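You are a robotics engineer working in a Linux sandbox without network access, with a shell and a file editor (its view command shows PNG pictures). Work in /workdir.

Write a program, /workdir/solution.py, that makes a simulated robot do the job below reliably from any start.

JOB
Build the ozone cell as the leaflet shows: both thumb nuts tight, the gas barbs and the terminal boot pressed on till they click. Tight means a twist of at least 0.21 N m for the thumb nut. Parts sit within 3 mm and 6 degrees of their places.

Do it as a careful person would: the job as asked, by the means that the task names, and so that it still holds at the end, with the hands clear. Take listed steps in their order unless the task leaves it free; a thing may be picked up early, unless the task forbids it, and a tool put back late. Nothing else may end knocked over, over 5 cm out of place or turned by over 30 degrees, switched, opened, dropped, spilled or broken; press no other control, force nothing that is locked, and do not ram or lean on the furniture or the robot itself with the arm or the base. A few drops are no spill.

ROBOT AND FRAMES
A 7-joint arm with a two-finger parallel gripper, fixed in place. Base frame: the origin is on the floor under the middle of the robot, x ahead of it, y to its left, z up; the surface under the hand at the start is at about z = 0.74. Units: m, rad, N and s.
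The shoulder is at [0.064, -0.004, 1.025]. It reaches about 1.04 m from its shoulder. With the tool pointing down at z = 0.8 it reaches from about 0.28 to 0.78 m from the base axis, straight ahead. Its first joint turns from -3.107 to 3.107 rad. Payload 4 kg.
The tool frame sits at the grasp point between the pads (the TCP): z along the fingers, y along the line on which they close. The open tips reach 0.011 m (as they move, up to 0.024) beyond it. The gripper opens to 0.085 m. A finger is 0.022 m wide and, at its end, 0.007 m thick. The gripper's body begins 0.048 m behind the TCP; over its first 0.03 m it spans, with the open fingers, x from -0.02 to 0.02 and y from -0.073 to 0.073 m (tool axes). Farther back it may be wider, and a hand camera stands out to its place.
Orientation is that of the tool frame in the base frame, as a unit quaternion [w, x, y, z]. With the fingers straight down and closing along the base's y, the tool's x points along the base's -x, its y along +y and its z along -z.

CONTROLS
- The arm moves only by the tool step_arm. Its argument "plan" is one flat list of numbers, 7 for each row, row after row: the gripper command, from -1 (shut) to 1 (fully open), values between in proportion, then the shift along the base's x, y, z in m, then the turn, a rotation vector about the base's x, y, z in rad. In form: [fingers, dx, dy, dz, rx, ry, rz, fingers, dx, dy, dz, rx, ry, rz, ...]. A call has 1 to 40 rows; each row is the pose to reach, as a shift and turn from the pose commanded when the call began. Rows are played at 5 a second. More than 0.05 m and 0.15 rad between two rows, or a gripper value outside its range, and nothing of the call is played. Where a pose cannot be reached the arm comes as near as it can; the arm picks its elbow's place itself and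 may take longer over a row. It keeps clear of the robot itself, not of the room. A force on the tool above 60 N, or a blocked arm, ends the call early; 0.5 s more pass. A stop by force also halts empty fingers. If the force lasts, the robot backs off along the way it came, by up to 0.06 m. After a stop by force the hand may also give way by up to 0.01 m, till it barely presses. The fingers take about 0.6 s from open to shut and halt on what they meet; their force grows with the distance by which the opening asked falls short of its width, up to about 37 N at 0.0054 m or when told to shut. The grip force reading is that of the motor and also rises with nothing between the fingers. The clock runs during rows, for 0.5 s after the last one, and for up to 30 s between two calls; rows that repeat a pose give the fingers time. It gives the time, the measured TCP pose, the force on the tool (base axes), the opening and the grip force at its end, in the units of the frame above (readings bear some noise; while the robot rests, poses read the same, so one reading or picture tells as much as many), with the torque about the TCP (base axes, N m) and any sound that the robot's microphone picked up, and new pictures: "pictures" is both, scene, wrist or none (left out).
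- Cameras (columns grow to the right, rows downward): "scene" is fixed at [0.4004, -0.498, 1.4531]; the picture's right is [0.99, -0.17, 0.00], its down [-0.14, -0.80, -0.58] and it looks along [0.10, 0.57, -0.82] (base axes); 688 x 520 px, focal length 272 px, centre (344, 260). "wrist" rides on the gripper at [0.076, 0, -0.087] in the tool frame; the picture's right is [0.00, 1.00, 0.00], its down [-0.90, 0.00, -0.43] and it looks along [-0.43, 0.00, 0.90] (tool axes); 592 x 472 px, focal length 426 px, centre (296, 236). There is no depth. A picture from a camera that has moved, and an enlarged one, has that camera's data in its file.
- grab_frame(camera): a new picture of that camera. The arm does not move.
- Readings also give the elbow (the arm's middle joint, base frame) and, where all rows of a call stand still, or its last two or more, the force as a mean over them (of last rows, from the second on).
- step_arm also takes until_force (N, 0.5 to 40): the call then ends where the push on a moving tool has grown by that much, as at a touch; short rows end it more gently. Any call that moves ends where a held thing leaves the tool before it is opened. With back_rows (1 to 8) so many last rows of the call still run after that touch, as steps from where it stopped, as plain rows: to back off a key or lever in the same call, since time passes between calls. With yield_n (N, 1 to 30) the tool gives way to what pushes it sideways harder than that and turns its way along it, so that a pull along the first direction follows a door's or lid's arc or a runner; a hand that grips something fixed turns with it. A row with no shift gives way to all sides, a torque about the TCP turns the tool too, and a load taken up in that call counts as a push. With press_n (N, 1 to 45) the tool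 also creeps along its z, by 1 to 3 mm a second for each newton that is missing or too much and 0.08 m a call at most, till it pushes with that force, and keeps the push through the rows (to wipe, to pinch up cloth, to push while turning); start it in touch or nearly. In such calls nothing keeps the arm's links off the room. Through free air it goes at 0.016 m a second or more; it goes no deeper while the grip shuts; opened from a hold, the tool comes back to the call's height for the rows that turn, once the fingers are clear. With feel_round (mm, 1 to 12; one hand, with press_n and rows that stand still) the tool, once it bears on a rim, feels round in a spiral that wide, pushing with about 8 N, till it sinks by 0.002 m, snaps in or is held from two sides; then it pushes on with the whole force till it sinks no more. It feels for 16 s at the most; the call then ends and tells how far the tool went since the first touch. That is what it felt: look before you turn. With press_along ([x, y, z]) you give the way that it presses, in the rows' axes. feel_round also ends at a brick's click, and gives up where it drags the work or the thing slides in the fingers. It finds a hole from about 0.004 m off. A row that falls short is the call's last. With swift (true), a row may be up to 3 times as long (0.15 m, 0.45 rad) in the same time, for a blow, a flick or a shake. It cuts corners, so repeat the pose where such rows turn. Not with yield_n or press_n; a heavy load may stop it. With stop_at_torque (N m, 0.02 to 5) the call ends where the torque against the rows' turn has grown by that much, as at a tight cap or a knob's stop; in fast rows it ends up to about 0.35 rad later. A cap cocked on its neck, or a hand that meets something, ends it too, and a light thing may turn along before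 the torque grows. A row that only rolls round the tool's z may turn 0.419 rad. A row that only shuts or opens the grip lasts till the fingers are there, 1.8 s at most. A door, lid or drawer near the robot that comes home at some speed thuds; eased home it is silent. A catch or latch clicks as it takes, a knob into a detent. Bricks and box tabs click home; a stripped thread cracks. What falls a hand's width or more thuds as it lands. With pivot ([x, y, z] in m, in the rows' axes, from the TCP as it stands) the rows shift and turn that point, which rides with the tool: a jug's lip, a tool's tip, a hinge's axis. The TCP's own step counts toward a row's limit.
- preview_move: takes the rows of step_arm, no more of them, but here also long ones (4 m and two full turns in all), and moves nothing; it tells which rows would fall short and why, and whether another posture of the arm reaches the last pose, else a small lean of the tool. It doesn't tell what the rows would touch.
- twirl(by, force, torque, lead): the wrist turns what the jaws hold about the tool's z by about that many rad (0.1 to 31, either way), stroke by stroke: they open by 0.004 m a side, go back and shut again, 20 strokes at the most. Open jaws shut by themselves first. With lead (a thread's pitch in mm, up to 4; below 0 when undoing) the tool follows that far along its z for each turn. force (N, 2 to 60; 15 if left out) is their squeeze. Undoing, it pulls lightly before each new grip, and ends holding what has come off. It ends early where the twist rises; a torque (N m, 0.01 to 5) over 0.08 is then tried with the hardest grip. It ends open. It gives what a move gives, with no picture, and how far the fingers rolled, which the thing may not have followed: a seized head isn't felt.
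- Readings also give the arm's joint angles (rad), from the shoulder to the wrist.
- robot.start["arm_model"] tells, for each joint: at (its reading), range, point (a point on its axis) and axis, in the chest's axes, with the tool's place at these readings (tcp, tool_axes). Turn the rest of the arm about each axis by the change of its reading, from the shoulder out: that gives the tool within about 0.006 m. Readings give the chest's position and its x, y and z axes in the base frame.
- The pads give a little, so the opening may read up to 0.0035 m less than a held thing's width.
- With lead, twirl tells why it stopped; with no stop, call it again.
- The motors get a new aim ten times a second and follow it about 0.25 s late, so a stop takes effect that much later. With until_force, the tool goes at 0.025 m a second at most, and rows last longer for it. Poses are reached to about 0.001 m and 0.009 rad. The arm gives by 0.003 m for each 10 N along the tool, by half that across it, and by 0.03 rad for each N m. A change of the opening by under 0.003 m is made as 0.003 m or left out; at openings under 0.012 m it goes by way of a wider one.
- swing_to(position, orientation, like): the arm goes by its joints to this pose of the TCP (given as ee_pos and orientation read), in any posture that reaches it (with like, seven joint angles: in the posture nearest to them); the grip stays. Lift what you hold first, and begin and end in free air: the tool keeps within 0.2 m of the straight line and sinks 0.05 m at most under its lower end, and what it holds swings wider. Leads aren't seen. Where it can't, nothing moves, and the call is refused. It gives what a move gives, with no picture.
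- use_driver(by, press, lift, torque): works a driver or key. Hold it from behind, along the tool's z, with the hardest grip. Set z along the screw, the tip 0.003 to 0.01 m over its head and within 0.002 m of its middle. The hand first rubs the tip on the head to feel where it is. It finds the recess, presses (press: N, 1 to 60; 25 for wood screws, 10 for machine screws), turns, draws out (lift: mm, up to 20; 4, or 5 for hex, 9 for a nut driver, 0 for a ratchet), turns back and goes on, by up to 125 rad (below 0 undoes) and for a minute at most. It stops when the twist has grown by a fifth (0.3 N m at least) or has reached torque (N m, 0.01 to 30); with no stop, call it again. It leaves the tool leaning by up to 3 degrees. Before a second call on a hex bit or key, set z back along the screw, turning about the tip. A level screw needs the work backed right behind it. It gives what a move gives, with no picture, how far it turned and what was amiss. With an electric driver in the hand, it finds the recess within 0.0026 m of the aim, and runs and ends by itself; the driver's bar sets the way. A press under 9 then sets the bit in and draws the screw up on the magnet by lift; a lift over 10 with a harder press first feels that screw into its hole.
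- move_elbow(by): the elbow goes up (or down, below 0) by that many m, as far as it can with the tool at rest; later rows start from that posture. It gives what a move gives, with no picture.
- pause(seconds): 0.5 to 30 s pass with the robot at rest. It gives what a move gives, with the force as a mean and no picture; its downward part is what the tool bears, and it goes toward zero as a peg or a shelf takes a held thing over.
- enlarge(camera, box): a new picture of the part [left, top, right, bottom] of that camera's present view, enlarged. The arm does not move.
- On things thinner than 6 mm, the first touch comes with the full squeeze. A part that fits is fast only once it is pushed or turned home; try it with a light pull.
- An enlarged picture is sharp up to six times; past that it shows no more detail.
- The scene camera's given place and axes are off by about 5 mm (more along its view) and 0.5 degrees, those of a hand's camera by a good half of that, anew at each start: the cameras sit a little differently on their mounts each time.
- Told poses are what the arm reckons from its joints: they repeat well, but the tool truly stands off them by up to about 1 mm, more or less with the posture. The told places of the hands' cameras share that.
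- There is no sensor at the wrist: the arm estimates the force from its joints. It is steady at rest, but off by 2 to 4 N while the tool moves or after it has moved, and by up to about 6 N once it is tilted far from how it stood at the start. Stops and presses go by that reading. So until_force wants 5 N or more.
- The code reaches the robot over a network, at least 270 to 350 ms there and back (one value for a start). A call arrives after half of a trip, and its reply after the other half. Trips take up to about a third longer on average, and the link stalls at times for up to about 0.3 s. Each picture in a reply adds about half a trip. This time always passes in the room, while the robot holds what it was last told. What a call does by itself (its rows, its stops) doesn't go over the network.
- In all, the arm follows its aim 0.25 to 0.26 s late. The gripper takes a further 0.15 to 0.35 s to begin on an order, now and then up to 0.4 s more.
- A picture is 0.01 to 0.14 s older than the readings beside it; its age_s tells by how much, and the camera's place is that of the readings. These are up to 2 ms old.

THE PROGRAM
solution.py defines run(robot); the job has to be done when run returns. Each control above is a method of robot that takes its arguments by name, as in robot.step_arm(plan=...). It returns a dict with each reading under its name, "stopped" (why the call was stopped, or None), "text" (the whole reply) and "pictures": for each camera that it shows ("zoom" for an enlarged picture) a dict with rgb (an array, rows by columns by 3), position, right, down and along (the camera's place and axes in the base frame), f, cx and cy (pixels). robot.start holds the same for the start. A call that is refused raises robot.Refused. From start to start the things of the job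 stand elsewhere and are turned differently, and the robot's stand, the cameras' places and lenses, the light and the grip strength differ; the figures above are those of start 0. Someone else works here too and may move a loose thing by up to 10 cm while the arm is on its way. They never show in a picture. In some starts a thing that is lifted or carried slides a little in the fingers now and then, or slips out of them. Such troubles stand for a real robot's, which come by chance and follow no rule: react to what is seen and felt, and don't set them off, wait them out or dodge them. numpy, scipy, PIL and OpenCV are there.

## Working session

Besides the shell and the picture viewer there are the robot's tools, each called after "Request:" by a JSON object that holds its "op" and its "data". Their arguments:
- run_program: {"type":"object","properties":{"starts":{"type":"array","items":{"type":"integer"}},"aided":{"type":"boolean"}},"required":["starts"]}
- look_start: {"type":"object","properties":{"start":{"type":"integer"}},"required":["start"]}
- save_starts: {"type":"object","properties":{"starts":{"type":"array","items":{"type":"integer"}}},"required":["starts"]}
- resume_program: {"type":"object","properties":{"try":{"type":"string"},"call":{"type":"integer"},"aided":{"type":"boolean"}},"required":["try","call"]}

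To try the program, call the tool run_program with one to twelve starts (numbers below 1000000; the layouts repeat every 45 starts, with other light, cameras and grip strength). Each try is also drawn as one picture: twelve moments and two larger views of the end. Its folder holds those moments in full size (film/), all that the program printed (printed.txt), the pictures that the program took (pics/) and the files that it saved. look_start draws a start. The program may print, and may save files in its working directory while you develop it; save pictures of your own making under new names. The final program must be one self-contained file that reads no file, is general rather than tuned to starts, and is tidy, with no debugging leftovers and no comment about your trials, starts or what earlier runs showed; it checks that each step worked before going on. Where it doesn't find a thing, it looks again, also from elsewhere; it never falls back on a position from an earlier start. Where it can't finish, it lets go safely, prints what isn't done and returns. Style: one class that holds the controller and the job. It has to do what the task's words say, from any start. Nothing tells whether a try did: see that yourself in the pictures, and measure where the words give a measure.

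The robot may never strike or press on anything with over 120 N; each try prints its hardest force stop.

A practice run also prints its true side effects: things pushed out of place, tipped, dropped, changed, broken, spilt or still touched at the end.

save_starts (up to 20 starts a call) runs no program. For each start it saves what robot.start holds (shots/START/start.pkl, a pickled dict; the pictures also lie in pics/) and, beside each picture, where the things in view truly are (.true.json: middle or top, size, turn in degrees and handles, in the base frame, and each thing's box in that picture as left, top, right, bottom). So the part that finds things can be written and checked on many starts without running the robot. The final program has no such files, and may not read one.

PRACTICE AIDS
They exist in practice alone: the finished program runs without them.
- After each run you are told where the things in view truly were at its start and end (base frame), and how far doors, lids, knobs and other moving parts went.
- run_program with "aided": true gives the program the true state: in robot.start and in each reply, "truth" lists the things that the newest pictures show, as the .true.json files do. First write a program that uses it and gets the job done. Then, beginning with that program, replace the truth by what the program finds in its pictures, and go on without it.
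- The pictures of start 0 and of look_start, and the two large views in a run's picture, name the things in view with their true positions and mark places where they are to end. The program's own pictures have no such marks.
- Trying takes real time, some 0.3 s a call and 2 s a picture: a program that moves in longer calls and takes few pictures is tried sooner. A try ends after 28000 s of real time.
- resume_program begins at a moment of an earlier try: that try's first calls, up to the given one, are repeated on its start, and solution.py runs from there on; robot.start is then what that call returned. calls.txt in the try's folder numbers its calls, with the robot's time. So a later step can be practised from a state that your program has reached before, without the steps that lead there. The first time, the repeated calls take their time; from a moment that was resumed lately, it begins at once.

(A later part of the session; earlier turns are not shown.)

```bash
cd /workdir; cat src/40_find.py src/50_arm.py
```

```text
    # ------------------------------------------------------------------ finding things on the mat

    def segment(self, view, screens):
        """Sets the view's colours relative to the mat, and its masks of the mat and of the hand."""
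        logs = np.log(cv2.GaussianBlur(view.rgb.astype(np.float32), (0, 0), 0.8) + 8)
        tint = logs[..., [0, 2, 1]] - logs[..., 1:2] * np.float32([1, 1, 0])
        red, blue = tint[..., 0], tint[..., 1]
        green = (red < -0.1) & (red + blue < -0.17) & (blue > red - 0.12) & (blue < 0.05)
        view.tint = tint - (np.median(tint[green], axis=0) if green.mean() > 0.02 else np.float32([-0.22, -0.16, 5]))
        red, blue = view.tint[..., 0], view.tint[..., 1]
        view.hidden = cv2.dilate(sum(self.silhouette(view, *one) for one in [*view.screens, *screens]), np.ones((11, 11))) > 0
        view.mat = (0.8 * red + 0.6 * blue < 0.125) & (np.abs(0.6 * red - 0.8 * blue) < 0.13) & ~view.hidden

    @staticmethod
    def blobs(view):
        """The contours of patches that aren't mat, as a whole and split up by their colours."""
        red, blue, light = np.moveaxis(view.tint, 2, 0)
        other = ~view.mat & ~view.hidden
        grey = other & (red < 0.36) & (blue > red - 0.27)
        masks = (other, other & ~grey, other & (red > 0.62), grey, grey & (light < -0.35), grey & (light > -0.1),
                 cv2.morphologyEx(grey.astype(np.uint8), cv2.MORPH_OPEN, np.ones((17, 17))))
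        for mask in masks:
            mask = cv2.morphologyEx(mask.astype(np.uint8), cv2.MORPH_CLOSE, np.ones((3, 3)))
            contours, family = cv2.findContours(mask, cv2.RETR_CCOMP, cv2.CHAIN_APPROX_NONE)
            yield from (one for k, one in enumerate(contours) if family[0, k, 3] < 0 and cv2.contourArea(one) > 60)

    @staticmethod
    def thing(kind, rest, stand):
        """A thing at rest; its stand is the level frame under its middle."""
        return SimpleNamespace(kind=kind, rest=rest, stand=stand, pose=stand @ RESTS[kind, rest][0], score=0.0, range=1.0)

    def rests(self, kinds):
        """The ways in which things of some kinds may rest."""
        return [key for key in RESTS if key[0] in kinds and (key not in TUMBLED or key[0] in self.astray)]

    def on_mat(self, points, margin=0.015):
        return self.inland[cells(points)] > margin

    def guesses(self, view, contour, kinds, least):
        """The things whose colour and silhouette suit a patch."""
        left, top, wide, high = cv2.boundingRect(contour)
        corner, size = (left - wide // 2, top - high // 2), (2 * high, 2 * wide)
        patch = cv2.drawContours(np.zeros(size, np.uint8), [contour - corner], 0, 1, -1)
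        v, u = np.add(np.nonzero(patch), np.array(corner)[::-1, None])
        colour = np.median(view.tint[v, u][~view.mat[v, u]], axis=0)
        for kind, rest in self.rests(kinds):
            model, (resting, fold) = SHAPES[kind], RESTS[kind, rest]
            if np.any(colour < COLOURS[kind][0]) or np.any(colour > COLOURS[kind][1]):
                continue
            height = TABLE + carry(resting, model.hulls[-1 if kind != 'base' else -7]).mean(0)[2]
            _, sides, slant = cv2.minAreaRect(np.float32(self.on_level(view, contour[:, 0], height)[:, :2] / MM))
            if not 0.4 < np.hypot(*sides) * MM / (2 * model.radius) < 1.7:
                continue
            aim, tried = self.on_level(view, (u.mean(), v.mean()), height), []
            apart = 10 if (kind, rest) == ('fan', 'upright') or (kind, rest) in TUMBLED else 90
            for yaw in [0] if fold == ROUND else np.radians(slant + np.arange(0, 360 / fold, apart)):
                stand = pose((*aim[:2], TABLE), (0, 0, yaw))
                for _ in range(3):
                    guess = self.thing(kind, rest, stand)
                    drawn = self.silhouette(view, model, guess.pose, corner, size)
                    mass = cv2.moments(drawn)
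                    middle = np.array([mass['m10'], mass['m01']]) / max(mass['m00'], 1) + corner
                    stand = pose(aim - self.on_level(view, middle, height)) @ stand
                guess.score = (drawn & patch).sum() / (drawn | patch).sum() + MIRRORED.get(kind, 0)
                tried.append(guess)
            tried.sort(key=lambda one: -one.score)
            yield from (one for one in tried[:2] if one.score > max(least, tried[0].score - 0.15))

    def settle(self, view, thing):
        """The thing, fitted to the view as it rests, with a score for how well it fits."""
        model, (resting, fold) = SHAPES[thing.kind], RESTS[thing.kind, thing.rest]
        spread = (0.004, 0.004, 0.0005, 0, 0, 0 if fold == ROUND else 0.1)
        away = np.linalg.norm(self.camera(view)[:3, 3] - thing.pose[:3, 3])
        where, support = (self.seek(view, model, thing.pose, spread) if away < 0.4 and fold < ROUND
                          else self.fit([view], model, thing.pose, spread))
        fitted = self.thing(thing.kind, thing.rest, where @ np.linalg.inv(resting))
        fitted.score, fitted.range = support + thing.score, away
        return fitted

    def overlap(self, one, other):
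        """Whether two things can't both be there."""
        if gap(one.stand, other.stand) > SHAPES[one.kind].radius + SHAPES[other.kind].radius:
            return False
        return gap(one.stand, other.stand) < 0.012 or any(
            self.distance(SHAPES[a.kind], a.pose, carry(b.pose, SKINS[b.kind])).min() < -0.0035
            for a, b in ((one, other), (other, one)))

    def spot(self, view, screens=(), kinds=(*PARTS, 'block')):
        """The things that a view shows on the mat."""
        self.segment(view, screens)
        whole = np.pad(~view.hidden[3:-3, 3:-3], 3)
        guesses = [one for contour in self.blobs(view) for one in self.guesses(view, contour, kinds, 0.62)
                   if one.kind != 'barb' or whole[contour[:, 0, 1], contour[:, 0, 0]].all()]
        tried, fits = [], []
        for guess in sorted(guesses, key=lambda one: -one.score):
            if any((guess.kind, guess.rest) == (one.kind, one.rest) and np.abs(guess.pose - one.pose).max() < 0.1
                   and gap(guess.stand, one.stand) < 0.003 for one in tried):
                continue
            if (guess.kind, guess.rest) in TUMBLED and not self.on_mat(guess.stand[:3, 3]):
                continue
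            tried.append(guess)
            inside = self.silhouette(view, SHAPES[guess.kind], guess.pose)
            border = cv2.dilate(inside, np.ones((11, 11))) > cv2.dilate(inside, np.ones((5, 5)))
            if view.mat[border].sum() > 0.5 * (border & ~view.hidden).sum() > 0.25 * border.sum():
                fits.append(self.settle(view, guess))
        found = []
        for one in sorted(fits, key=lambda one: -one.score):
            if one.score > 1.4 - MIRRORED.get(one.kind, 0) and not any(self.overlap(one, other) for other in found):
                found.append(one)
        return found

    def level_under(self, point, without=None):
        """The height of the mat, or of a low thing on it, at a place."""
        points = self.obstacles(without)
        under = (np.linalg.norm(points[:, :2] - point[:2], axis=1) < 0.004) & (points[:, 2] < TABLE + 0.026)
        return points[under, 2].max(initial=TABLE)

    def make_out(self, view, thing):
        """A thing that may lie on or lean against others, as its edges and colour show it near a guess; else None."""
        model, (resting, fold) = SHAPES[thing.kind], RESTS[thing.kind, thing.rest]
        screens, yaw = self.assembly() + self.load(), 0 if fold == ROUND else 0.12
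        level = pose((*thing.stand[:2, 3], self.level_under(thing.stand[:3, 3], thing)),
                     (0, 0, np.arctan2(*thing.stand[1::-1, 0]))) @ resting
        flat = self.seek(view, model, level, (0.003, 0.003, 0.0003, 0, 0, yaw), screens=screens)
        leaning = self.seek(view, model, thing.pose, (0.003, 0.003, 0.005, 0.2, 0.2, yaw), screens=screens)
        where, support = leaning if leaning[1] > flat[1] + 0.12 else flat
        shown, whole = (len(self.outline(view, model, where, some)[0]) for some in (screens + view.screens, ()))
        coloured = cv2.inRange(view.tint, *COLOURS[thing.kind])[self.silhouette(view, model, where) > 0]
        points = carry(where, SKINS[thing.kind])
        sunk = min(points[:, 2].min() - TABLE, *(self.distance(*one, points).min() for one in self.assembly()))
        if support < (0.62 if np.mean(coloured > 0) > 0.3 else 0.8) or shown < 0.55 * whole or sunk < -0.004:
            return None
        found = self.thing(thing.kind, thing.rest, where @ np.linalg.inv(resting))
        found.score, found.range = support + 0.6, np.linalg.norm(self.camera(view)[:3, 3] - where[:3, 3])
        return found

    def scan(self, view, kind):
        """Searches a view from above for the edges of an unknown part that doesn't lie free on the mat."""
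        pixels = np.argwhere(cv2.blur(cv2.inRange(view.tint, *COLOURS[kind]), (25, 25))[::3, ::3] > 25)[:, ::-1] * 3
        ground = self.on_level(view, pixels, TABLE + 0.02)
        worth = self.on_mat(ground)
        for old in self.things:
            worth &= np.linalg.norm(ground[:, :2] - old.stand[:2, 3], axis=1) > SHAPES[old.kind].radius * (old.kind != 'block')
        pixels, peaks = pixels[worth], []
        for _, rest in self.rests([kind]) if len(pixels) else ():
            resting, fold = RESTS[kind, rest]
            top = TABLE + 0.01 + carry(resting, SHAPES[kind].corners)[:, 2].max()
            for yaw in np.arange(0, 2 * np.pi / fold, 0.27):
                where = pose((*self.on_level(view, view.centre, top)[:2], TABLE + 0.01), (0, 0, yaw)) @ resting
                edges, normals = self.normals(view, where, *self.outline(view, SHAPES[kind], where))
                few = slice(None, None, 1 + len(edges) // 70)
                merit = self.edge_merit(view, pixels[:, None] + edges[few] - view.centre, normals[few], 2)
                for _ in range(6):
                    best = pixels[merit.argmax()]
                    peaks.append((merit.max(), pose((*self.on_level(view, best, top)[:2], TABLE + 0.01), (0, 0, yaw)), rest))
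                    merit[np.abs(pixels - best).max(1) < 12] = 0
        found = [self.make_out(view, self.thing(kind, rest, stand)) for _, stand, rest in sorted(peaks, key=first)[-8:]]
        found = [one for one in found if one and self.on_mat(one.stand[:3, 3])
                 and not any(self.overlap(one, old) for old in self.things)]
        for one in found:
            one.score -= 0.1 * sum(gap(one.stand, mirage) < 0.02 for mirage in self.mirages)
        return found

    # ------------------------------------------------------------------ the arm

    def note(self, reply):
        turn = Rotation.from_quat(np.roll(reply['orientation'], -1)).as_rotvec()
        self.tool = self.drift @ pose(reply['ee_pos'], turn)
        self.width = reply['gripper_width']
        self.clicks += any(sound in str(reply.get('heard')) for sound in ('snap', 'click'))
        self.reply = reply

    def holds(self):
        """Whether the fingers bear on the part that they should hold."""
        return abs(self.width - self.held.width) < 0.006 and self.reply['grip_force'] > 1.5

    @staticmethod
    def wrist_offset(tool):
        return tool[:3, 3] - HAND * tool[:3, 2] - SHOULDER

    def joints_for(self, tool, like=np.zeros(7), wary=0.0):
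        """The joint angles that reach a pose with the elbow up; the wrist is bent the way nearest to a posture."""
        wrist = self.wrist_offset(tool)
        far = np.linalg.norm(wrist)
        shoulder = np.arccos(np.clip((UPPER_ARM ** 2 + far ** 2 - FOREARM ** 2) / (2 * UPPER_ARM * far), -1, 1))
        elbow = np.arccos(np.clip((far ** 2 - UPPER_ARM ** 2 - FOREARM ** 2) / (2 * UPPER_ARM * FOREARM), -1, 1))
        bearing, slope = np.arctan2(wrist[1], wrist[0]), np.arccos(wrist[2] / far) - shoulder
        hand = (spin(bearing) @ pitch(slope + elbow)).T @ tool
        twist, bend = np.arctan2(hand[1, 2], hand[0, 2]), np.arccos(np.clip(hand[2, 2], -1, 1))
        roll = np.arctan2(hand[2, 1], hand[2, 0])
        postures = [np.array([bearing, slope, 0, elbow, wrapped(flip - twist), sign * bend, wrapped(roll + flip)])
                    for sign, flip in ((1, 0), (-1, np.pi))]
        return min(postures, key=lambda joints: np.abs(joints - like)[4:] @ (1.2, 0.5, 1)
                   + wary * max(0.0, np.abs(joints[[4, 6]]).max() - 2.7))

    @staticmethod
    def tool_at(joints):
        shoulder = pose(SHOULDER) @ spin(joints[0]) @ pitch(joints[1]) @ spin(-joints[2])
        wrist = lifted(pitch(joints[3]), UPPER_ARM) @ lifted(spin(-joints[4]), FOREARM) @ pitch(joints[5])
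        return shoulder @ wrist @ lifted(spin(np.pi - joints[6]), HAND)

    def slack(self, tool, like=np.zeros(7)):
        """How far the arm is from its limits and from a stretched elbow or wrist at a pose, in rad."""
        joints = self.joints_for(tool, like)
        return min(np.min(JOINT_LIMITS - np.abs(joints)), joints[3] - 0.2, abs(joints[5]) - 0.1)

    @staticmethod
    def rows(start, end, stride):
        """Poses on the straight way between two poses, the end included."""
        shift, turn = end[:3, 3] - start[:3, 3], turn_between(start, end)
        count = max(1, int(np.ceil(max(np.linalg.norm(shift) / stride, np.linalg.norm(turn) / 0.14))))
        return [pose(start[:3, 3] + share * shift, share * turn) @ pose(-start[:3, 3]) @ start
                for share in np.arange(1, count + 1) / count]

    def move(self, *goals, grip=None, stride=0.04, **options):
        """Goes straight from goal to goal; returns why the arm stopped short, or None."""
        self.grip = self.grip if grip is None else min(grip, OPEN)
        rows = [row for start, end in zip((self.aim, *goals), goals) for row in self.rows(start, end, stride)]
        while rows:
            plan = []
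            while rows and len(plan) < 7 * 40 and np.linalg.norm(turn_between(self.aim, rows[0])) < 2.8:
                row = rows.pop(0)
                plan += [2 * self.grip / OPEN - 1, *(row[:3, 3] - self.aim[:3, 3]), *turn_between(self.aim, row)]
            self.note(self.robot.step_arm(plan=[float(value) for value in plan], **options))
            if self.reply['stopped']:
                self.aim = self.tool
                return self.reply['stopped']
            self.aim = row
        return None

    def obstacles(self, without=None):
        """Points on all known things."""
        known = [(one.kind, one.pose) for one in self.things if one is not without]
        known += [(one.kind, self.cell @ one.place) for one in self.built]
        return np.vstack([self.snags] + [carry(where, SKINS[kind]) for kind, where in known])

    def room(self, model, where, points):
        """How near a model comes to some points, up to 0.02 m."""
        local = (points - where[:3, 3]) @ where[:3, :3]
        near = np.all((local > model.corners.min(0) - 0.02) & (local < model.corners.max(0) + 0.02), axis=1)
        return float(self.distance(model, np.eye(4), local[near]).min(initial=0.02))

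    def clearances(self, tool, opening, points, load=None):
        """The room round the fingers with their load, round the rest of the hand, and above the clutter."""
        front = [(fingers(opening), tool)] + ([(SHAPES[load.kind], tool @ load.pose)] if load else [])
        tips = np.vstack([carry(where, model.corners) for model, where in front])
        outside = np.vstack([tips, carry(tool, BODY_SKIN)])
        heights, under = self.clutter[cells(outside)], points[points[:, 2] > tips[:, 2].min() - 0.001]
        return np.array([min(self.room(*one, under) for one in front),
                         min(self.room(model, tool, points) for model in (BODY, CAMERA)),
                         (outside[:, 2] - TABLE - heights)[heights > 0].min(initial=0.02)])

    def passage(self, tool, points):
        """The clearances of the hand on its way, and its height above all that may stand on the mat unnoticed."""
        opening = self.held.width + PLAY if self.held else self.grip
        ends = [carry(tool, fingers(opening).corners), carry(tool, BODY_SKIN)]
        ends += [carry(tool @ self.held.pose, SHAPES[self.held.kind].corners)] if self.held else []
        return np.r_[self.clearances(tool, opening, points, self.held), np.vstack(ends)[:, 2].min() - TABLE - 0.075]

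    def raised(self, tool, level, radius):
        """A pose brought up to a level, and drawn in toward the shoulder to a radius and to within reach."""
        far, bearing = polar(tool[:3, 3])
        tool = pose(around(min(far, radius), bearing, max(level, tool[2, 3])) - tool[:3, 3]) @ tool
        wrist = self.wrist_offset(tool)
        excess = max(0.0, 1 - np.sqrt(0.715 ** 2 - min(wrist[2], 0.65) ** 2) / np.hypot(*wrist[:2]))
        return pose((*(-excess * wrist[:2]), 0)) @ tool

    def route(self, goal):
        """The lowest clear way to a pose: the poses on the way out, the postures of a swing, the poses on the way in."""
        points, now = self.obstacles(), np.array(self.reply['joint angles'])
        then, top = self.joints_for(goal, now, wary=50), max(self.aim[2, 3], goal[2, 3])
        enough = np.min([np.full(4, 0.017), self.passage(self.aim, points), self.passage(goal, points)], axis=0) - 0.002
        detours = [(top + rise, 0.66) for rise in np.arange(-1, 6) * 0.03]
        detours += [(level, radius) for radius in (0.56, 0.46) for level in (1.0, 1.08, 1.16, 1.24)]
        ways = []
        for detour in (None, *detours):
            out, back = ([tool] + [self.raised(tool, detour[0], radius) for radius in (1.0, detour[1])] if detour
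                         else [tool] for tool in (self.aim, goal))
            start, end = self.joints_for(out[-1], now), self.joints_for(back[-1], then)
            postures = np.linspace(start, end, 3 + int(np.max(np.abs(end - start) / JOINT_STRIDES)))
            straight = [(row, like) for legs, like in ((out, now), (back, then))
                        for leg in zip(legs, legs[1:]) for row in self.rows(*leg, 0.03)]
            rooms = [self.passage(tool, points) - enough
                     for tool in (*(row for row, _ in straight), *map(self.tool_at, postures))]
            cramped = min((self.slack(*one) for one in straight), default=0.0)
            ways.append((min(np.min(rooms), 0.05 * (cramped + 0.1)), out[1:], postures, back[::-1]))
            if ways[-1][0] >= 0:
                break
        return max(ways, key=first)[1:]

    def travel(self, goal, grip=None):
        """Goes to a pose in free air; gives up on the way only when its load has slipped out."""
        if grip is not None and grip != self.grip:
            self.move(self.aim, grip=grip)
        for _ in range(3):
            out, postures, (end, *back) = self.route(goal)
            stop = self.move(*out) or self.swing(postures, end) or self.move(*back)
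            if not stop or self.held and not self.holds():
                return
        raise RuntimeError(f'the arm cannot go its way ({stop})')

    def swing(self, postures, goal):
        """Goes through postures by the joints, in as many swings as it takes to keep to them."""
        tools = [self.tool_at(joints) for joints in postures]
        places = np.array([tool[:3, 3] for tool in tools])
        astray = np.linalg.norm(places - np.linspace(places[0], places[-1], len(places)), axis=1).max()
        if np.abs(postures[-1] - self.reply['joint angles']).max() < 0.15:
            return self.move(goal)
        if len(postures) < 5 or astray < 0.15 and places[:, 2].min() > places[[0, -1], 2].min() - 0.03:
            try:
                orientation = np.roll(Rotation.from_matrix(goal[:3, :3]).as_quat(), 1)
                self.note(self.robot.swing_to(position=(goal - self.drift)[:3, 3].tolist(),
                                              orientation=orientation.tolist(), like=postures[-1].tolist()))
                self.aim = self.tool if self.reply['stopped'] else goal
                return self.reply['stopped']
            except self.robot.Refused:
                if len(postures) < 5:
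                    return self.move(*tools[1:-1], goal)
        half = len(postures) // 2
        return self.swing(postures[:half + 1], tools[half]) or self.swing(postures[half:], goal)
```

```bash
cd /workdir; cat src/60_world.py src/70_plan.py
```

```text
    # ------------------------------------------------------------------ keeping track of the things

    def assembly(self, cell=None):
        """The models of the base and the parts on it, with their poses."""
        return [(SHAPES[one.kind], (self.cell if cell is None else cell) @ one.place) for one in self.built]

    def known(self, kind):
        """The known things of a kind, the most certain first."""
        return sorted((one for one in self.things if one.kind == kind), key=self.belief, reverse=True)

    def forget(self, *gone):
        self.things = [one for one in self.things if not any(one is other for other in gone)]

    @staticmethod
    def belief(thing):
        return thing.score - 0.5 * thing.range

    def observe(self, view, wanted=None):
        """Forgets the things that a view shows to be gone and adds those it shows; returns the latter.

        Where a new and a known thing can't both be there, one of the wanted kind is believed more readily."""
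        found = self.spot(view, self.assembly() + self.load())
        for old in list(self.things):
            inside = self.silhouette(view, SHAPES[old.kind], old.pose)
            pixel = self.project(view, old.stand[:3, 3])
            filled = np.sum(~view.mat & (cv2.dilate(inside, np.ones((7, 7))) > 0))
            if np.all((pixel > 10) & (pixel < np.array(view.rgb.shape[1::-1]) - 10)) and filled < 0.25 * inside.sum():
                self.forget(old)
        for new in found:
            rivals = [old for old in self.things if self.overlap(new, old)]
            if all(self.belief(new) + 0.15 * (new.kind == old.kind) + 0.3 * (wanted == new.kind != old.kind)
                   > self.belief(old) for old in rivals):
                self.forget(*rivals)
                self.things.append(new)
        return found

    def load(self):
        return [(SHAPES[self.held.kind], self.tool @ self.held.pose)] if self.held else []

    def look_down(self, radius, bearing, height):
        """A view straight down from a place of the camera."""
        tool = hand_pose((0, 0, 0), bearing, 0.44)
        self.travel(pose(around(radius, bearing, height) - (tool @ self.on_hand)[:3, 3]) @ tool,
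                    None if self.held else OPEN)
        return self.look()

    def survey(self):
        """Finds the cell's base, calibrates the camera on it, and finds everything else."""
        views = []
        for radius, bearings in ((0.57, np.linspace(1, -1, 7)), (0.42, np.linspace(-1, 1, 7))):
            views += [self.look_down(radius, bearing, 1.35) for bearing in bearings]
            bases = [one for view in views for one in self.spot(view, kinds=('base',)) if one.score > 1.4]
            if bases:
                break
        else:
            raise RuntimeError('the base of the cell is not to be seen')
        self.cell = max(bases, key=lambda one: one.score).pose
        close = self.calibrate()
        self.built = [SimpleNamespace(kind='base', place=np.eye(4))]
        for view in views + close:
            self.observe(view)
        self.map_clutter(views)

    def calibrate(self):
        """Fits the base and the camera's mount to views from four sides; returns the views."""
        views = []
        for height in (0.98, 1.01):
            bearing = polar(self.cell[:3, 3])[1]
            for heading in np.array([-2.36, -0.79, 0.79, 2.36]) * (-1 if views else 1):
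                self.travel(hand_pose((*self.cell[:2, 3], height), bearing + heading, 0), OPEN)
                views.append(self.look())
            self.mount = np.eye(4)
            self.cell = pose((0, 0, TABLE - self.cell[2, 3])) @ self.cell
            for reach in (14, 8, 4, 2.5):
                self.cell, support = self.fit(views, SHAPES['base'], self.cell, (0.004, 0.004, 0.0003, 0.001, 0.001, 0.03),
                                              reach=reach, calibrate=True)
            if support > 0.6:
                self.on_hand[:3, 3] = np.mean([(np.linalg.inv(view.tool) @ view.told)[:3, 3] for view in views], axis=0)
                return views
        raise RuntimeError('the base of the cell does not look as it should')

    def map_clutter(self, views):
        """Takes the far places where no view shows the mat or a known thing for rising obstacles."""
        ground = np.moveaxis(around(*np.meshgrid(RADII, BEARINGS, indexing='ij'), TABLE), 0, -1)
        free = np.zeros(self.clutter.shape, bool)
        for view in views:
            mask = view.mat.astype(np.uint8)
            for model, where in self.assembly() + [(SHAPES[one.kind], one.pose) for one in self.things]:
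                mask |= cv2.dilate(self.silhouette(view, model, where), np.ones((9, 9)))
            mask = cv2.morphologyEx(mask, cv2.MORPH_OPEN, np.ones((5, 5)))
            free |= cv2.remap(mask, self.project(view, ground).astype(np.float32), None, cv2.INTER_NEAREST) > 0
        closed = cv2.morphologyEx(np.uint8(free), cv2.MORPH_CLOSE, np.ones((3, 3)))
        self.inland = cv2.distanceTransform(np.pad(closed[1:-1, 1:-1], 1), cv2.DIST_L2, 3) * (RADII[1] - RADII[0])
        taken = cv2.morphologyEx(np.uint8(~free & (RADII[:, None] > 0.64)), cv2.MORPH_OPEN, np.ones((4, 3)))
        heights = np.zeros(taken.shape, np.float32)
        for row in range(1, len(RADII)):
            heights[row] = taken[row] * np.clip(heights[row - 1] + 1.6 * (RADII[1] - RADII[0]), 0.05, 0.3)
        self.clutter = cv2.dilate(heights, np.ones((1, 5)))

    @staticmethod
    def lookouts(near):
        """Three places of the camera from which to look at what lies near a pose."""
        radius, bearing = polar(near[:3, 3])
        return [(np.clip(radius + out, 0.38, 0.68), bearing + aside, 1.2)
                for out, aside in ((0, 0), (-0.08, 0.2), (0.06, -0.2))]

    def search(self, kind, near=None):
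        """Looks for one more part of a kind near a pose and the cell and, where none is known, all over the mat."""
        self.astray.add(kind)
        count = len(self.known(kind))
        places = [place for some in zip(*(self.lookouts(one) for one in (near, self.cell) if one is not None))
                  for place in some]
        for radius, height, views in () if count else ((0.57, 1.35, 7), (0.64, 1.18, 9), (0.42, 1.18, 7)):
            places += [(radius, bearing, height) for bearing in np.linspace(1.05, -1.05, views) * (-1) ** (views == 9)]
        hints = []
        for place in places:
            view = self.look_down(*place)
            self.observe(view, kind)
            if len(self.known(kind)) > count:
                return
            hints = sorted(hints + self.scan(view, kind), key=lambda one: one.score)[-1:]
            if hints and hints[0].score > 1.4:
                break
        self.things += [one for one in hints if one.score > 1.22 or not self.known(kind)]
        if not self.known(kind):
            raise RuntimeError(f'no {kind} is to be seen')

    def find_cell(self):
        """Finds the cell's base again, in case it has been moved."""
        radius, bearing = polar(self.cell[:3, 3])
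        for out, aside in ((-0.06, 0), (0, 0), (-0.06, 0.2), (-0.06, -0.2), (0.04, 0.15), (0.04, -0.15)):
            view = self.look_down(np.clip(radius + out, 0.4, 0.64), bearing + aside, 1.3)
            self.segment(view, self.load())
            guesses = [one.pose for contour in self.blobs(view) for one in self.guesses(view, contour, ('base',), 0.45)]
            fits = []
            for where in [self.cell, *guesses]:
                for spread in (0.008, 0.001):
                    screens = self.assembly(where)[1:] + self.load()
                    where, support = self.seek(view, SHAPES['base'], where, np.array([1, 1, 0, 0, 0, 10]) * spread,
                                               screens=screens)
                fits.append((support, where))
            support, where = max(fits, key=first)
            if support > 0.55:
                self.cell = where
                self.observe(view)
                return
        raise RuntimeError('the base of the cell is not to be seen')

    # ------------------------------------------------------------------ choosing how to hold a part

    @staticmethod
    def lie(thing, frame):
        """A thing's pose in a frame: of those that look the same, the one whose top points most along x."""
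        resting, fold = RESTS[thing.kind, thing.rest]
        turns = np.linspace(0, 2 * np.pi, fold, endpoint=False) if thing.rest == 'lying' else [0]
        return max((np.linalg.inv(frame) @ thing.stand @ spin(turn) @ resting for turn in turns), key=itemgetter((0, 2)))

    def grasps(self, thing, lean, for_cell):
        """The tool's poses for taking a thing at a lean, each with the thing's width between the pads.

        For the cell, a part is held by its upper end and must be fit to be stood up with the camera above it."""
        handling, fold = PARTS[thing.kind], RESTS[thing.kind, thing.rest][1]
        hand = hand_pose((0, 0, 0), 0, lean)
        for turn in np.linspace(0, 2 * np.pi, max(fold, 4), endpoint=False):
            stand = thing.stand @ spin(turn)
            lie = self.lie(thing, stand)
            length, width, height = np.ptp(carry(lie, SHAPES[thing.kind].corners), axis=0)
            crosswise = abs(lie[1, 2]) > 0.5 or abs(width - handling.width) > 0.008
            if width + PLAY > OPEN or for_cell and crosswise:
                continue
            width = handling.width if for_cell or fold == ROUND and thing.rest == 'upright' else width
            low, high, bearing = fingertip(hand, width)
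            level = (handling.cover if thing.rest == 'upright' else max(0.0016, height / 2 - 0.013)) - low[2]
            level += max(0.0, TABLE - stand[2, 3]) if stand[2, 2] > 0.999 else 0
            if not for_cell or thing.rest == 'upright':
                shifts = np.array([0] if for_cell or fold == ROUND else [0, 1, -1]) * max(0.007, length / 4) - bearing[0]
            elif hand[:3, 2] @ lie[:3, 2] < 0.01 and hand[:3, 0] @ lie[:3, 2] > 0:
                shifts = [lie[0, 3] + handling.cover - min(low[0], high[0])]
            else:
                shifts = []
            yield from ((stand @ pose((shift, 0, level)) @ hand, width) for shift in shifts)

    def effort(self, tool, hover, width, points):
        """How awkward it is to work at a pose that is reached from a hover; infinite where it can't be done."""
        way = [lifted(tool, height) for height in np.arange(0, hover[2, 3] - tool[2, 3], 0.025)] + [hover]
        like, slack, rooms = self.joints_for(hover), np.inf, np.full(3, 0.02)
        body, tips = (carry(tool, some)[:, 2].min() - TABLE for some in (BODY_SKIN, fingers(width).corners))
        for on_way in way:
            slack = min(slack, self.slack(on_way, like))
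            if slack < 0.05 or body < 0.012 or tips < 0.001:
                return np.inf
        for on_way in way:
            rooms = np.minimum(rooms, self.clearances(on_way, width + PLAY, points) - (0, 0.005, 0))
            if min(rooms[:2]) < 0.0005:
                return np.inf
        return max(0.0, 0.08 / slack - 0.3) + np.sum((0.008 / rooms[:2] - 0.7).clip(0)) + max(0.0, -150 * rooms[2])

    def easiest(self, options, width, points):
        """Of some options (cost, tool, hover, result): the least cost with the effort added, and its result."""
        best = (np.inf, None)
        for cost, tool, hover, result in sorted(options, key=first):
            if cost < best[0]:
                best = min(best, (cost + self.effort(tool, hover, width, points), result), key=first)
        return best

    @staticmethod
    def hover_over(tool, step):
        """The pose from which a step's part and its seat can be seen, before the tool sets it there."""
        back = unit(np.cross(tool[:3, 1], (0, 0, 1))) * (0.03 if step.kind != 'fan' else 0)
        return pose(back + (0, 0, step.clear + 0.02 - step.height)) @ tool

    def release_pose(self, tool, step):
        """Where a part is let go: a seal once it is on the rod, a ring as low as it can be brought, else at its place."""
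        if step.kind == 'seal':
            return lifted(tool, step.bite - 0.02 - step.height)
        if step.kind in RINGS:
            rod = carry(self.cell, [(0, 0, z) for z in np.arange(0.02, 0.1521, 0.004)])
            for height in np.arange(0, 0.1, 0.004):
                if min(self.room(model, lifted(tool, height), rod) for model in (BODY, CAMERA)) > 0.013:
                    return lifted(tool, height)
        return tool

    def placing(self, held, step, points):
        """The least effort for setting a held part into the cell, and the goal for it."""
        fold, options = RESTS.get((held.kind, 'upright'), (None, ROUND))[1], []
        for turn in np.linspace(0, 2 * np.pi, fold, endpoint=False):
            goal = self.cell @ step.place @ spin(turn)
            tool = goal @ np.linalg.inv(held.pose)
            options.append((0.25 * abs(self.joints_for(tool)[6]), self.release_pose(tool, step),
                            self.hover_over(tool, step), goal))
        return self.easiest(options, held.width, points)

    def tamping(self, step, goal, rise):
        """The tool's pose with the fingertips on a part that is home, and how far above that pose it has to stop."""
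        opening, points = PARTS[step.kind].tamp, self.obstacles()
        top = goal[:3, 3] + (0, 0, SHAPES[step.kind].corners[:, 2].max())
        hands = [goal @ hand_pose((0, 0, 0), heading, lean) for lean in LEANS if lean >= 0
                 for heading in np.linspace(0, 2 * np.pi, 4 if step.kind in ('head', 'fan') else 36, endpoint=False)]
        tools = [pose(top - fingertip(hand, opening)[2]) @ hand for hand in hands]
        costs = [2 * np.arccos(-tool[2, 2].clip(-1, 1)) + 0.3 * np.linalg.norm(turn_between(self.aim, tool)) for tool in tools]
        for short in np.arange(0, max(rise, MM), 0.015):
            effort, tool = self.easiest([(cost, lifted(tool, short), self.hover_over(tool, step), tool)
                                         for cost, tool in zip(costs, tools)], opening, points)
            if effort < np.inf:
                return tool, short
        raise RuntimeError(f'there is no room to press the {step.kind} home')

    def parkings(self, held, rest, points):
        """The options for putting a held part down where it is easy to take, the cheapest first."""
        resting, options = RESTS[held.kind, rest][0], []
        rolls = np.arctan2(*held.pose[1, :2]) + np.array([0, np.pi]) if held.rest != rest else [0]
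        hand = min((resting @ spin(roll) @ np.linalg.inv(held.pose) for roll in rolls), key=itemgetter((2, 2)))
        hand = lifted(hand, max(0.0, 0.0015 - fingertip(hand, held.width)[0][2]))
        for radius in (0.48, 0.42, 0.54, 0.6, 0.36):
            for bearing in np.arange(-0.9, 0.91, 0.1):
                spot = around(radius, bearing, TABLE)
                space = np.linalg.norm(points[::7, :2] - spot[:2], axis=1).min() - SHAPES[held.kind].radius
                cost = 30 * max(0.0, 0.07 - space) + np.linalg.norm(spot - held.origin) + 3 * abs(radius - 0.48)
                for turn in np.arange(-3, 5) * np.pi / 4 if space > 0.02 and self.on_mat(spot, 0.05) else ():
                    parked = self.thing(held.kind, rest, pose(spot, (0, 0, bearing + np.pi + turn)))
                    tool = parked.stand @ hand
                    options.append((cost + 0.5 * abs(turn) * (rest == 'lying') + 0.1 * abs(self.joints_for(tool)[6]),
                                    tool, lifted(tool, HOVER), (tool, parked)))
        return sorted(options, key=first)[:160]

    def hold(self, thing, tool, width):
        """A thing as the fingers hold it once they have shut on it at a pose."""
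        where = self.lie(thing, tool)
        where[1, 3] -= carry(where, SHAPES[thing.kind].middle)[1]
        return SimpleNamespace(kind=thing.kind, pose=where, width=width, rest=thing.rest, origin=thing.stand[:3, 3])

    def plan(self, thing, step, may_shift=True):
        """The best way to take a thing: for a step's place in the cell or to turn it up for that, else to shift it.

        The plan's rest is how the thing is put down, None for the cell. Where room is short, the fingers come
        down a little to one side."""
        points, best = self.obstacles(thing), SimpleNamespace(effort=np.inf)
        onward = {'inverted': 'lying', 'lying': None if thing.kind in CLICKING else 'upright'}.get(thing.rest)
        uses = [(onward, thing.rest != 'inverted', 0)] if step else []
        uses += [(thing.rest, for_cell, 8 if onward else 6) for for_cell in (False, True)] * may_shift
        for aside, (rest, for_cell, detour), lean in product((0, 0.003, -0.003), uses, LEANS):
            cost = detour + 3 * abs(lean) + 1000 * abs(aside)
            grasps = self.grasps(thing, lean, for_cell) if cost < best.effort else ()
            grasps = [(tool @ pose((0, aside, 0)), width) for tool, width in grasps]
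            options = [(cost + 0.15 * np.linalg.norm(turn_between(self.aim, tool)) + 0.1 * abs(self.joints_for(tool)[6])
                        + 20 * gap(tool, thing.stand) * (rest == thing.rest)
                        + self.effort(tool, lifted(tool, HOVER), width, points), tool, width) for tool, width in grasps]
            for effort, tool, width in sorted(options, key=first)[:2]:
                if effort < best.effort:
                    held = self.hold(thing, tool, width)
                    more, goal = (self.easiest(self.parkings(held, rest, points), width, points) if rest
                                  else self.placing(held, step, points))
                    if effort + more < best.effort:
                        best = SimpleNamespace(effort=effort + more, tool=tool, width=width, goal=goal, rest=rest)
        return best
```

```bash
cd /workdir; cat src/80_job.py src/85_set.py; cat build.sh
```

```text
    # ------------------------------------------------------------------ taking a part

    def fetch(self, step):
        """Takes a part so that it can be set into the cell; returns the goal for it."""
        for attempt in range(24):
            if not self.known(step.kind):
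                self.search(step.kind)
            things = sorted(self.known(step.kind), key=lambda one: gap(one.stand, self.cell) > 0.11)
            for thing, use in [(one, step) for one in things] + [(one, None) for one in self.neighbours(things[0])]:
                plan = self.plan(thing, use)
                if plan.effort < np.inf:
                    break
            else:
                self.snags = self.snags[:0]
                self.observe(self.look_down(*self.lookouts(things[attempt % len(things)].stand)[attempt % 3]))
                continue
            self.travel(lifted(plan.tool, HOVER), plan.width + PLAY)
            seen = self.confirm(thing)
            if len(self.known(step.kind)) < len(things):
                self.search(step.kind, thing.stand)
            elif seen:
                plan = self.plan(seen, use)
                if plan.effort < np.inf and self.take(seen, plan.tool, plan.width):
                    if plan.rest is None:
                        return plan.goal
                    self.park(plan.rest, use)
        raise RuntimeError(f'the {step.kind} could not be taken')

    def neighbours(self, thing):
        """The parts that may be in the way of taking a thing, the nearest first."""
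        points = carry(thing.pose, SKINS[thing.kind])
        others = [(self.distance(SHAPES[one.kind], one.pose, points).min(), one) for one in self.things
                  if one.kind in PARTS and one is not thing]
        return [one for distance, one in sorted(others, key=first) if distance < 0.04]

    def confirm(self, thing):
        """Looks whether a thing is still about where it was, and at its neighbours; returns it as it is seen now."""
        self.forget(thing)
        view = self.look()
        found = self.observe(view)
        seen = [one for one in found if one.kind == thing.kind and gap(one.stand, thing.stand) < 0.025]
        place, thing = thing.stand, seen[0] if seen else self.make_out(view, thing)
        if thing is None:
            self.mirages.append(place)
            return None
        self.forget(*(one for one in self.things if self.overlap(one, thing)))
        for other in self.things:
            if other.range > 0.4 and self.distance(SHAPES[other.kind], other.pose, thing.stand[None, :3, 3])[0] < 0.06:
                fitted = self.settle(view, other)
                if fitted.score - other.score > 0.6:
                    other.pose, other.stand = fitted.pose, fitted.stand
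        self.things.append(thing)
        return thing

    def take(self, thing, tool, width):
        """Comes down on a thing, grips it and lifts it; returns whether it came along."""
        if np.linalg.norm(turn_between(self.aim, tool)) > 0.2 or abs(self.grip - width - PLAY) > 0.002:
            self.travel(lifted(tool, HOVER), width + PLAY)
        top = carry(thing.pose, SHAPES[thing.kind].corners)[:, 2].max(initial=TABLE + 0.025)
        above = lifted(tool, top + 0.005 - fingertip(tool, self.grip)[0][2])
        if self.move(lifted(tool, 0.07), above, stride=0.025) or self.move(tool, until_force=8):
            ends = [(0, side * (self.grip / 2 + 0.006), tip_reach(self.grip)) for side in (-1, 1)]
            self.snags = np.vstack([self.snags, carry(self.tool, ends)])
        else:
            if self.move(tool, grip=width - 0.004 if thing.kind == 'seal' else 0) or self.width > width + 0.002:
                self.move(tool, tool)
            self.held = self.hold(thing, self.tool, width)
            if self.holds():
                self.move(lifted(tool, 0.02), lifted(tool, HOVER), stride=0.025)
            if self.holds():
                self.forget(thing)
                self.snags, self.mirages = self.snags[:0], []
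                return True
            self.astray.add(thing.kind)
            self.let_go(width)
        self.move(lifted(tool, HOVER))
        return False

    def let_go(self, width):
        self.held = None
        self.move(self.aim, grip=max(width + PLAY, self.width + 0.006))

    def park(self, rest, step=None):
        """Puts the held part down on the mat, if possible so that it can then be taken for a step."""
        held, points = self.held, self.obstacles()
        options, choices = self.parkings(held, rest, points), []
        while len(choices) < 20 and not any(effort < 6 for effort, _ in choices):
            _, choice = self.easiest(options, held.width, points)
            if choice is None:
                break
            options = [option for option in options if option[-1] is not choice]
            choices.append((self.plan(choice[1], step, may_shift=False).effort if step else 0, choice))
        if not choices:
            raise RuntimeError(f'there is no room to put the {held.kind} down')
        tool, parked = min(choices, key=first)[1]
        self.travel(lifted(tool, HOVER))
        if not self.holds():
            return self.recover()
        self.move(lifted(tool, 0.012), stride=0.025) or self.move(tool, until_force=6)
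        self.things.append(parked)
        self.let_go(held.width)
        self.move(lifted(tool, HOVER))

    def recover(self):
        """Looks for the part that has slipped out of the fingers."""
        held = self.held
        self.let_go(held.width)
        self.search(held.kind, self.tool)

    # ------------------------------------------------------------------ setting a part into the cell

    def seat(self, step):
        """The pose at which a step's part belongs, going by the part that guides it."""
        if step.guide == 'base':
            return self.cell @ step.place
        guide = next(one for one in self.built if one.kind == step.guide)
        mouth = np.array([*step.place[:2, 3], step.bite - TABLE])
        astray = carry(guide.place @ np.linalg.inv(guide.meant), mouth) - mouth
        return self.cell @ pose((*astray[:2], 0)) @ step.place

    def see_held(self, view):
        """Corrects the held part's pose in the hand; returns whether the view leaves no doubt about it."""
        model, axes = SHAPES[self.held.kind], self.tool[:3, :3]
        squashed = self.tool @ np.diag([1, min(1.0, self.width / 0.034) if self.held.kind == 'seal' else 1, 1, 1])
        expected = squashed @ self.held.pose
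        where, support = self.fit([view], model, expected, (0.0003, 0.0004, 0.0002, 0.003, 0.004, 0.004), axes, reach=5)
        slid, better = self.seek(view, model, expected, (0.003, 0.0004, 0.003, 0.01, 0.12, 0.01), axes)
        where = np.linalg.inv(squashed) @ (slid if better > support + 0.15 else where)
        if max(support, better) > 0.35:
            self.held.pose = pose(where[:3, 3], turn_between(np.eye(4), where))
        return max(support, better) > 0.35

    def see_base(self, view, screens):
        """Corrects the pose of the base, going by it and the parts fixed to it; returns whether it is about there."""
        model = joined([one for one in self.built if one.kind in FIXED])
        screens = screens + [(SHAPES[one.kind], self.cell @ one.place) for one in self.built if one.kind not in FIXED]
        spread = np.array([0.0006, 0.0006, 0.0004, 0.001, 0.001, 0.003])
        fits = [self.fit([view], model, self.cell, spread, screens=screens, reach=3)]
        if fits[0][1] < 0.7:
            fits.append(self.seek(view, model, self.cell, spread * (3.5, 3.5, 1.2, 1.5, 1.5, 2.5), screens=screens))
        where, support = fits[-1] if fits[-1][1] > fits[0][1] + 0.05 else fits[0]
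        if support > 0.45:
            self.cell = where
        return support > 0.45

    def see_guide(self, view, step):
        """Corrects the place of the part that guides a step's part."""
        for guide in self.built[1:]:
            if guide.kind == step.guide:
                others = [(SHAPES[one.kind], self.cell @ one.place) for one in self.built if one is not guide]
                where, _ = self.fit([view], SHAPES[guide.kind], self.cell @ guide.place,
                                    (0.0005, 0.0005, 0.0002, 0.004, 0.004, 0.003), screens=others + self.load(), reach=3)
                guide.place = np.linalg.inv(self.cell) @ where

    def aligned(self, step):
        """The held part's goal, turned as little as may be from how it hangs now."""
        seat = self.seat(step)
        turn = seat[:3, :3].T @ (self.tool @ self.held.pose)[:3, :3]
        angle = np.arctan2(turn[1, 0] - turn[0, 1], turn[0, 0] + turn[1, 1])
        return seat @ spin(np.round(angle / np.pi) * np.pi if step.kind in ('head', 'fan') else angle)

    def foot(self):
        return (self.tool @ self.held.pose)[2, 3]

    def insert(self, step, goal):
        """Carries the held part to the cell and enters it; returns its goal, or None once the hand is empty again."""
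        lost = False
        for attempt in range(5):
            hover = self.hover_over(goal @ np.linalg.inv(self.held.pose), step)
            self.travel(hover)
            if not self.holds():
                break
            view = self.look()
            if not self.see_held(view):
                break
            lost = not self.see_base(view, self.load()) and not lost
            if lost:
                self.find_cell()
            elif np.linalg.norm(turn_between(self.tool @ self.held.pose, self.aligned(step))) < 0.1:
                self.see_guide(view, step)
                goal = self.enter(step, self.aligned(step), NUDGES[:13 if attempt else 7])
                if goal is not None:
                    return goal
                self.move(lifted(self.aim, hover[2, 3] - self.aim[2, 3]))
            effort, goal = self.placing(self.held, step, self.obstacles())
            if effort == np.inf:
                break
        self.park(self.held.rest, step) if self.holds() else self.recover()
        return None

    def enter(self, step, goal, nudges):
        """Brings the held part down until it has entered its seat or has slipped out over it.

        Returns the goal that let it in, or None."""
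        tool, tight = goal @ np.linalg.inv(self.held.pose), step.kind == 'seal'
        to_bite = step.bite - goal[2, 3]
        self.move(lifted(tool, self.aim[2, 3] - tool[2, 3]), lifted(tool, step.clear + 0.006 - goal[2, 3]), stride=0.02)
        if tight and self.holds() and not self.move(lifted(tool, to_bite + 0.003), until_force=5):
            self.move(self.aim, grip=0)
        for along, across in nudges:
            nudge = pose(along * np.cross(tool[:3, 1], (0, 0, 1)) + across * tool[:3, 1])
            tried = nudge @ tool
            if along or across:
                self.move(lifted(tried, self.tool[2, 3] + 0.003 - tool[2, 3]))
            if self.holds():
                self.move(lifted(tried, to_bite - (0.02 if tight else 0.008)), until_force=18 if tight else 5)
            if not self.holds() or self.foot() < step.bite - (0.002 if tight else 0.004):
                self.cell = nudge @ self.cell
                return nudge @ goal
        return None

    def push(self, tool, force):
        """Pushes down to a little beyond a pose, till something clicks or bears a force; then eases off."""
        clicks = self.clicks
        self.move(tool, until_force=float(np.clip(force - self.reply['ft_force'][2], 5, 30)))
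        for _ in range(40):
            if self.clicks > clicks or self.reply['ft_force'][2] > force - 2 or self.tool[2, 3] < tool[2, 3] - 0.004:
                break
            self.move(lifted(self.aim, -0.004))
        self.move(lifted(self.aim, self.tool[2, 3] - self.aim[2, 3]))

    def bring_home(self, step, tool):
        """Takes a part that has entered its seat as far as the grip is good for, and lets go of it."""
        if self.holds() and step.kind in (*RINGS, 'nut'):
            self.move(self.release_pose(tool, step), until_force=PARTS[step.kind].push)
        elif self.holds() and step.kind != 'seal':
            self.push(tool, PARTS[step.kind].push)
        self.let_go(PARTS[step.kind].width)

    def rise(self, step, place, tool):
        """Backs off and looks how far above its place in the cell a part sits; None where it isn't to be seen there."""
        hover = self.hover_over(tool, step)
        self.move(lifted(self.aim, hover[2, 3] - self.aim[2, 3]), grip=PARTS[step.kind].width + PLAY)
        for spot in (hover, pose((hover - tool)[:3, 3] * (1, 1, 0) + (0, 0, 0.04)) @ hover):
            self.travel(spot)
            view = self.look()
            self.see_base(view, [(SHAPES[step.kind], self.cell @ place)])
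            goal, screens = self.cell @ place, self.assembly()
            fits = [self.fit([view], SHAPES[step.kind], lifted(goal, height), (0.0008, 0.0008, 0.002, 0.01, 0.01, 0.004),
                             screens=screens, reach=3) for height in np.arange(0, step.clear - step.height, 0.004)]
            where, support = max(fits, key=second)
            if support > 0.4:
                return where[2, 3] - goal[2, 3]
        return None

    def tamp(self, step, tool, start, end, force):
        """Presses a part down with the fingertips on its top, between two heights above a pose.

        Returns the height at which it bears the force, or None where nothing stops the fingers."""
        opening, hover = PARTS[step.kind].tamp, self.hover_over(tool, step)
        self.travel(hover, opening + PLAY)
        self.move(lifted(tool, hover[2, 3] - tool[2, 3]))
        if self.move(lifted(tool, max(start, end) + 0.008), until_force=8):
            self.move(lifted(self.aim, 0.004))
        self.move(self.aim, grip=opening)
        self.push(lifted(tool, end), force)
        height = self.tool[2, 3] - tool[2, 3]
        self.move(lifted(self.aim, 0.004))
        self.move(self.aim, grip=opening + PLAY)
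        self.move(lifted(self.aim, hover[2, 3] - self.aim[2, 3]))
        return height if height > end - 0.003 else None

    def tighten(self, goal):
        """Screws a nut that sits on its stud down till the twist is as wanted; returns False where the nut is gone."""
        width = PARTS['nut'].width
        place = (*goal[:2, 3], NUT_GRIP_HEIGHT + tip_reach(width))
        self.travel(lifted(hand_pose(place, polar(place)[1], 0), 0.04), width + PLAY)
        for _ in range(8):
            grip = hand_pose(place, np.arctan2(*self.tool[1::-1, 0]), 0)
            self.move(lifted(grip, max(0.0, self.aim[2, 3] - grip[2, 3])), grip=width + PLAY)
            if self.move(grip, until_force=8):
                break
            self.note(self.robot.twirl(by=31.0, lead=THREAD_PITCH, torque=NUT_TORQUE))
            self.aim, stop = self.tool, self.reply['stopped'] or ''
            if 'torque' in stop or 'nothing' in stop:
                self.move(self.aim, grip=width + PLAY)
                self.move(lifted(self.aim, 0.04))
                return 'torque' in stop
        self.move(lifted(self.aim, 0.04), grip=width + PLAY)
        raise RuntimeError('the nut does not get tight')

    def secure(self, step, goal):
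        """Brings a part that has entered its seat home and checks it, by sight or else by touch.

        Returns the part's place in the cell, or None where it isn't there."""
        handling, clicks = PARTS[step.kind], self.clicks
        tool, place = goal @ np.linalg.inv(self.held.pose), np.linalg.inv(self.cell) @ goal
        self.bring_home(step, tool)
        if step.kind == 'nut' and (self.rise(step, place, tool) is None or not self.tighten(self.cell @ place)):
            return None
        pressed = self.clicks > clicks if step.kind in CLICKING else step.kind != 'seal'
        for attempt in range(4):
            rise = self.rise(step, place, tool)
            if pressed and rise is not None and rise < handling.leeway:
                return place
            start = step.clear - step.height if rise is None else rise
            tool, end = self.tamping(step, self.cell @ place, start)
            height = self.tamp(step, tool, start, end, min(handling.push + 6 * attempt, 54))
            if height is None and rise is None:
                return None
            # Where the hand has no room to take the first seal all the way down, the tube does that.
            if height is not None and height < 0.0028 or end and step is STEPS[0]:
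                return place
            pressed = True
        raise RuntimeError(f'the {step.kind} does not go home')

    def install(self, step):
        """Sets a step's part into the cell, and fetches it again whenever it is lost on the way."""
        for _ in range(8):
            goal = self.insert(step, self.fetch(step))
            if goal is None:
                continue
            place = self.secure(step, goal)
            if place is not None:
                self.built.append(SimpleNamespace(kind=step.kind, place=place, meant=place))
                return
            self.find_cell()
            self.search(step.kind)
        raise RuntimeError(f'the {step.kind} does not go into its place')

    # ------------------------------------------------------------------ the job

    def withdraw(self):
        """Leaves the hand empty, open and clear of the work."""
        if self.held and self.holds():
            self.move(lifted(self.aim, max(0.0, TABLE + 0.175 - self.foot())))
            self.park(self.held.rest)
        self.held = None
        self.look_down(0.45, polar(self.tool[:3, 3])[1], 1.3)

    def work(self):
        try:
            self.survey()
            for step in STEPS:
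                self.install(step)
            print('The cell is built: both nuts are tight, and the boot, the barbs and the fan are home.')
        except (RuntimeError, self.robot.Refused) as trouble:
            left = ', '.join(step.kind for step in STEPS[max(0, len(self.built) - 1):])
            print(f'The cell is not finished, as {trouble}. Not done: {left}.')
        try:
            self.withdraw()
        except (RuntimeError, self.robot.Refused) as trouble:
            print(f'The hand could not withdraw, as {trouble}.')


def run(robot):
    OzoneCell(robot).work()
#!/bin/bash
cd /workdir; cat src/*.py > cell.py; cp cell.py solution.py
if [ -n "$1" ]; then cat "$@" >> solution.py; fi
python3 -m py_compile solution.py
```

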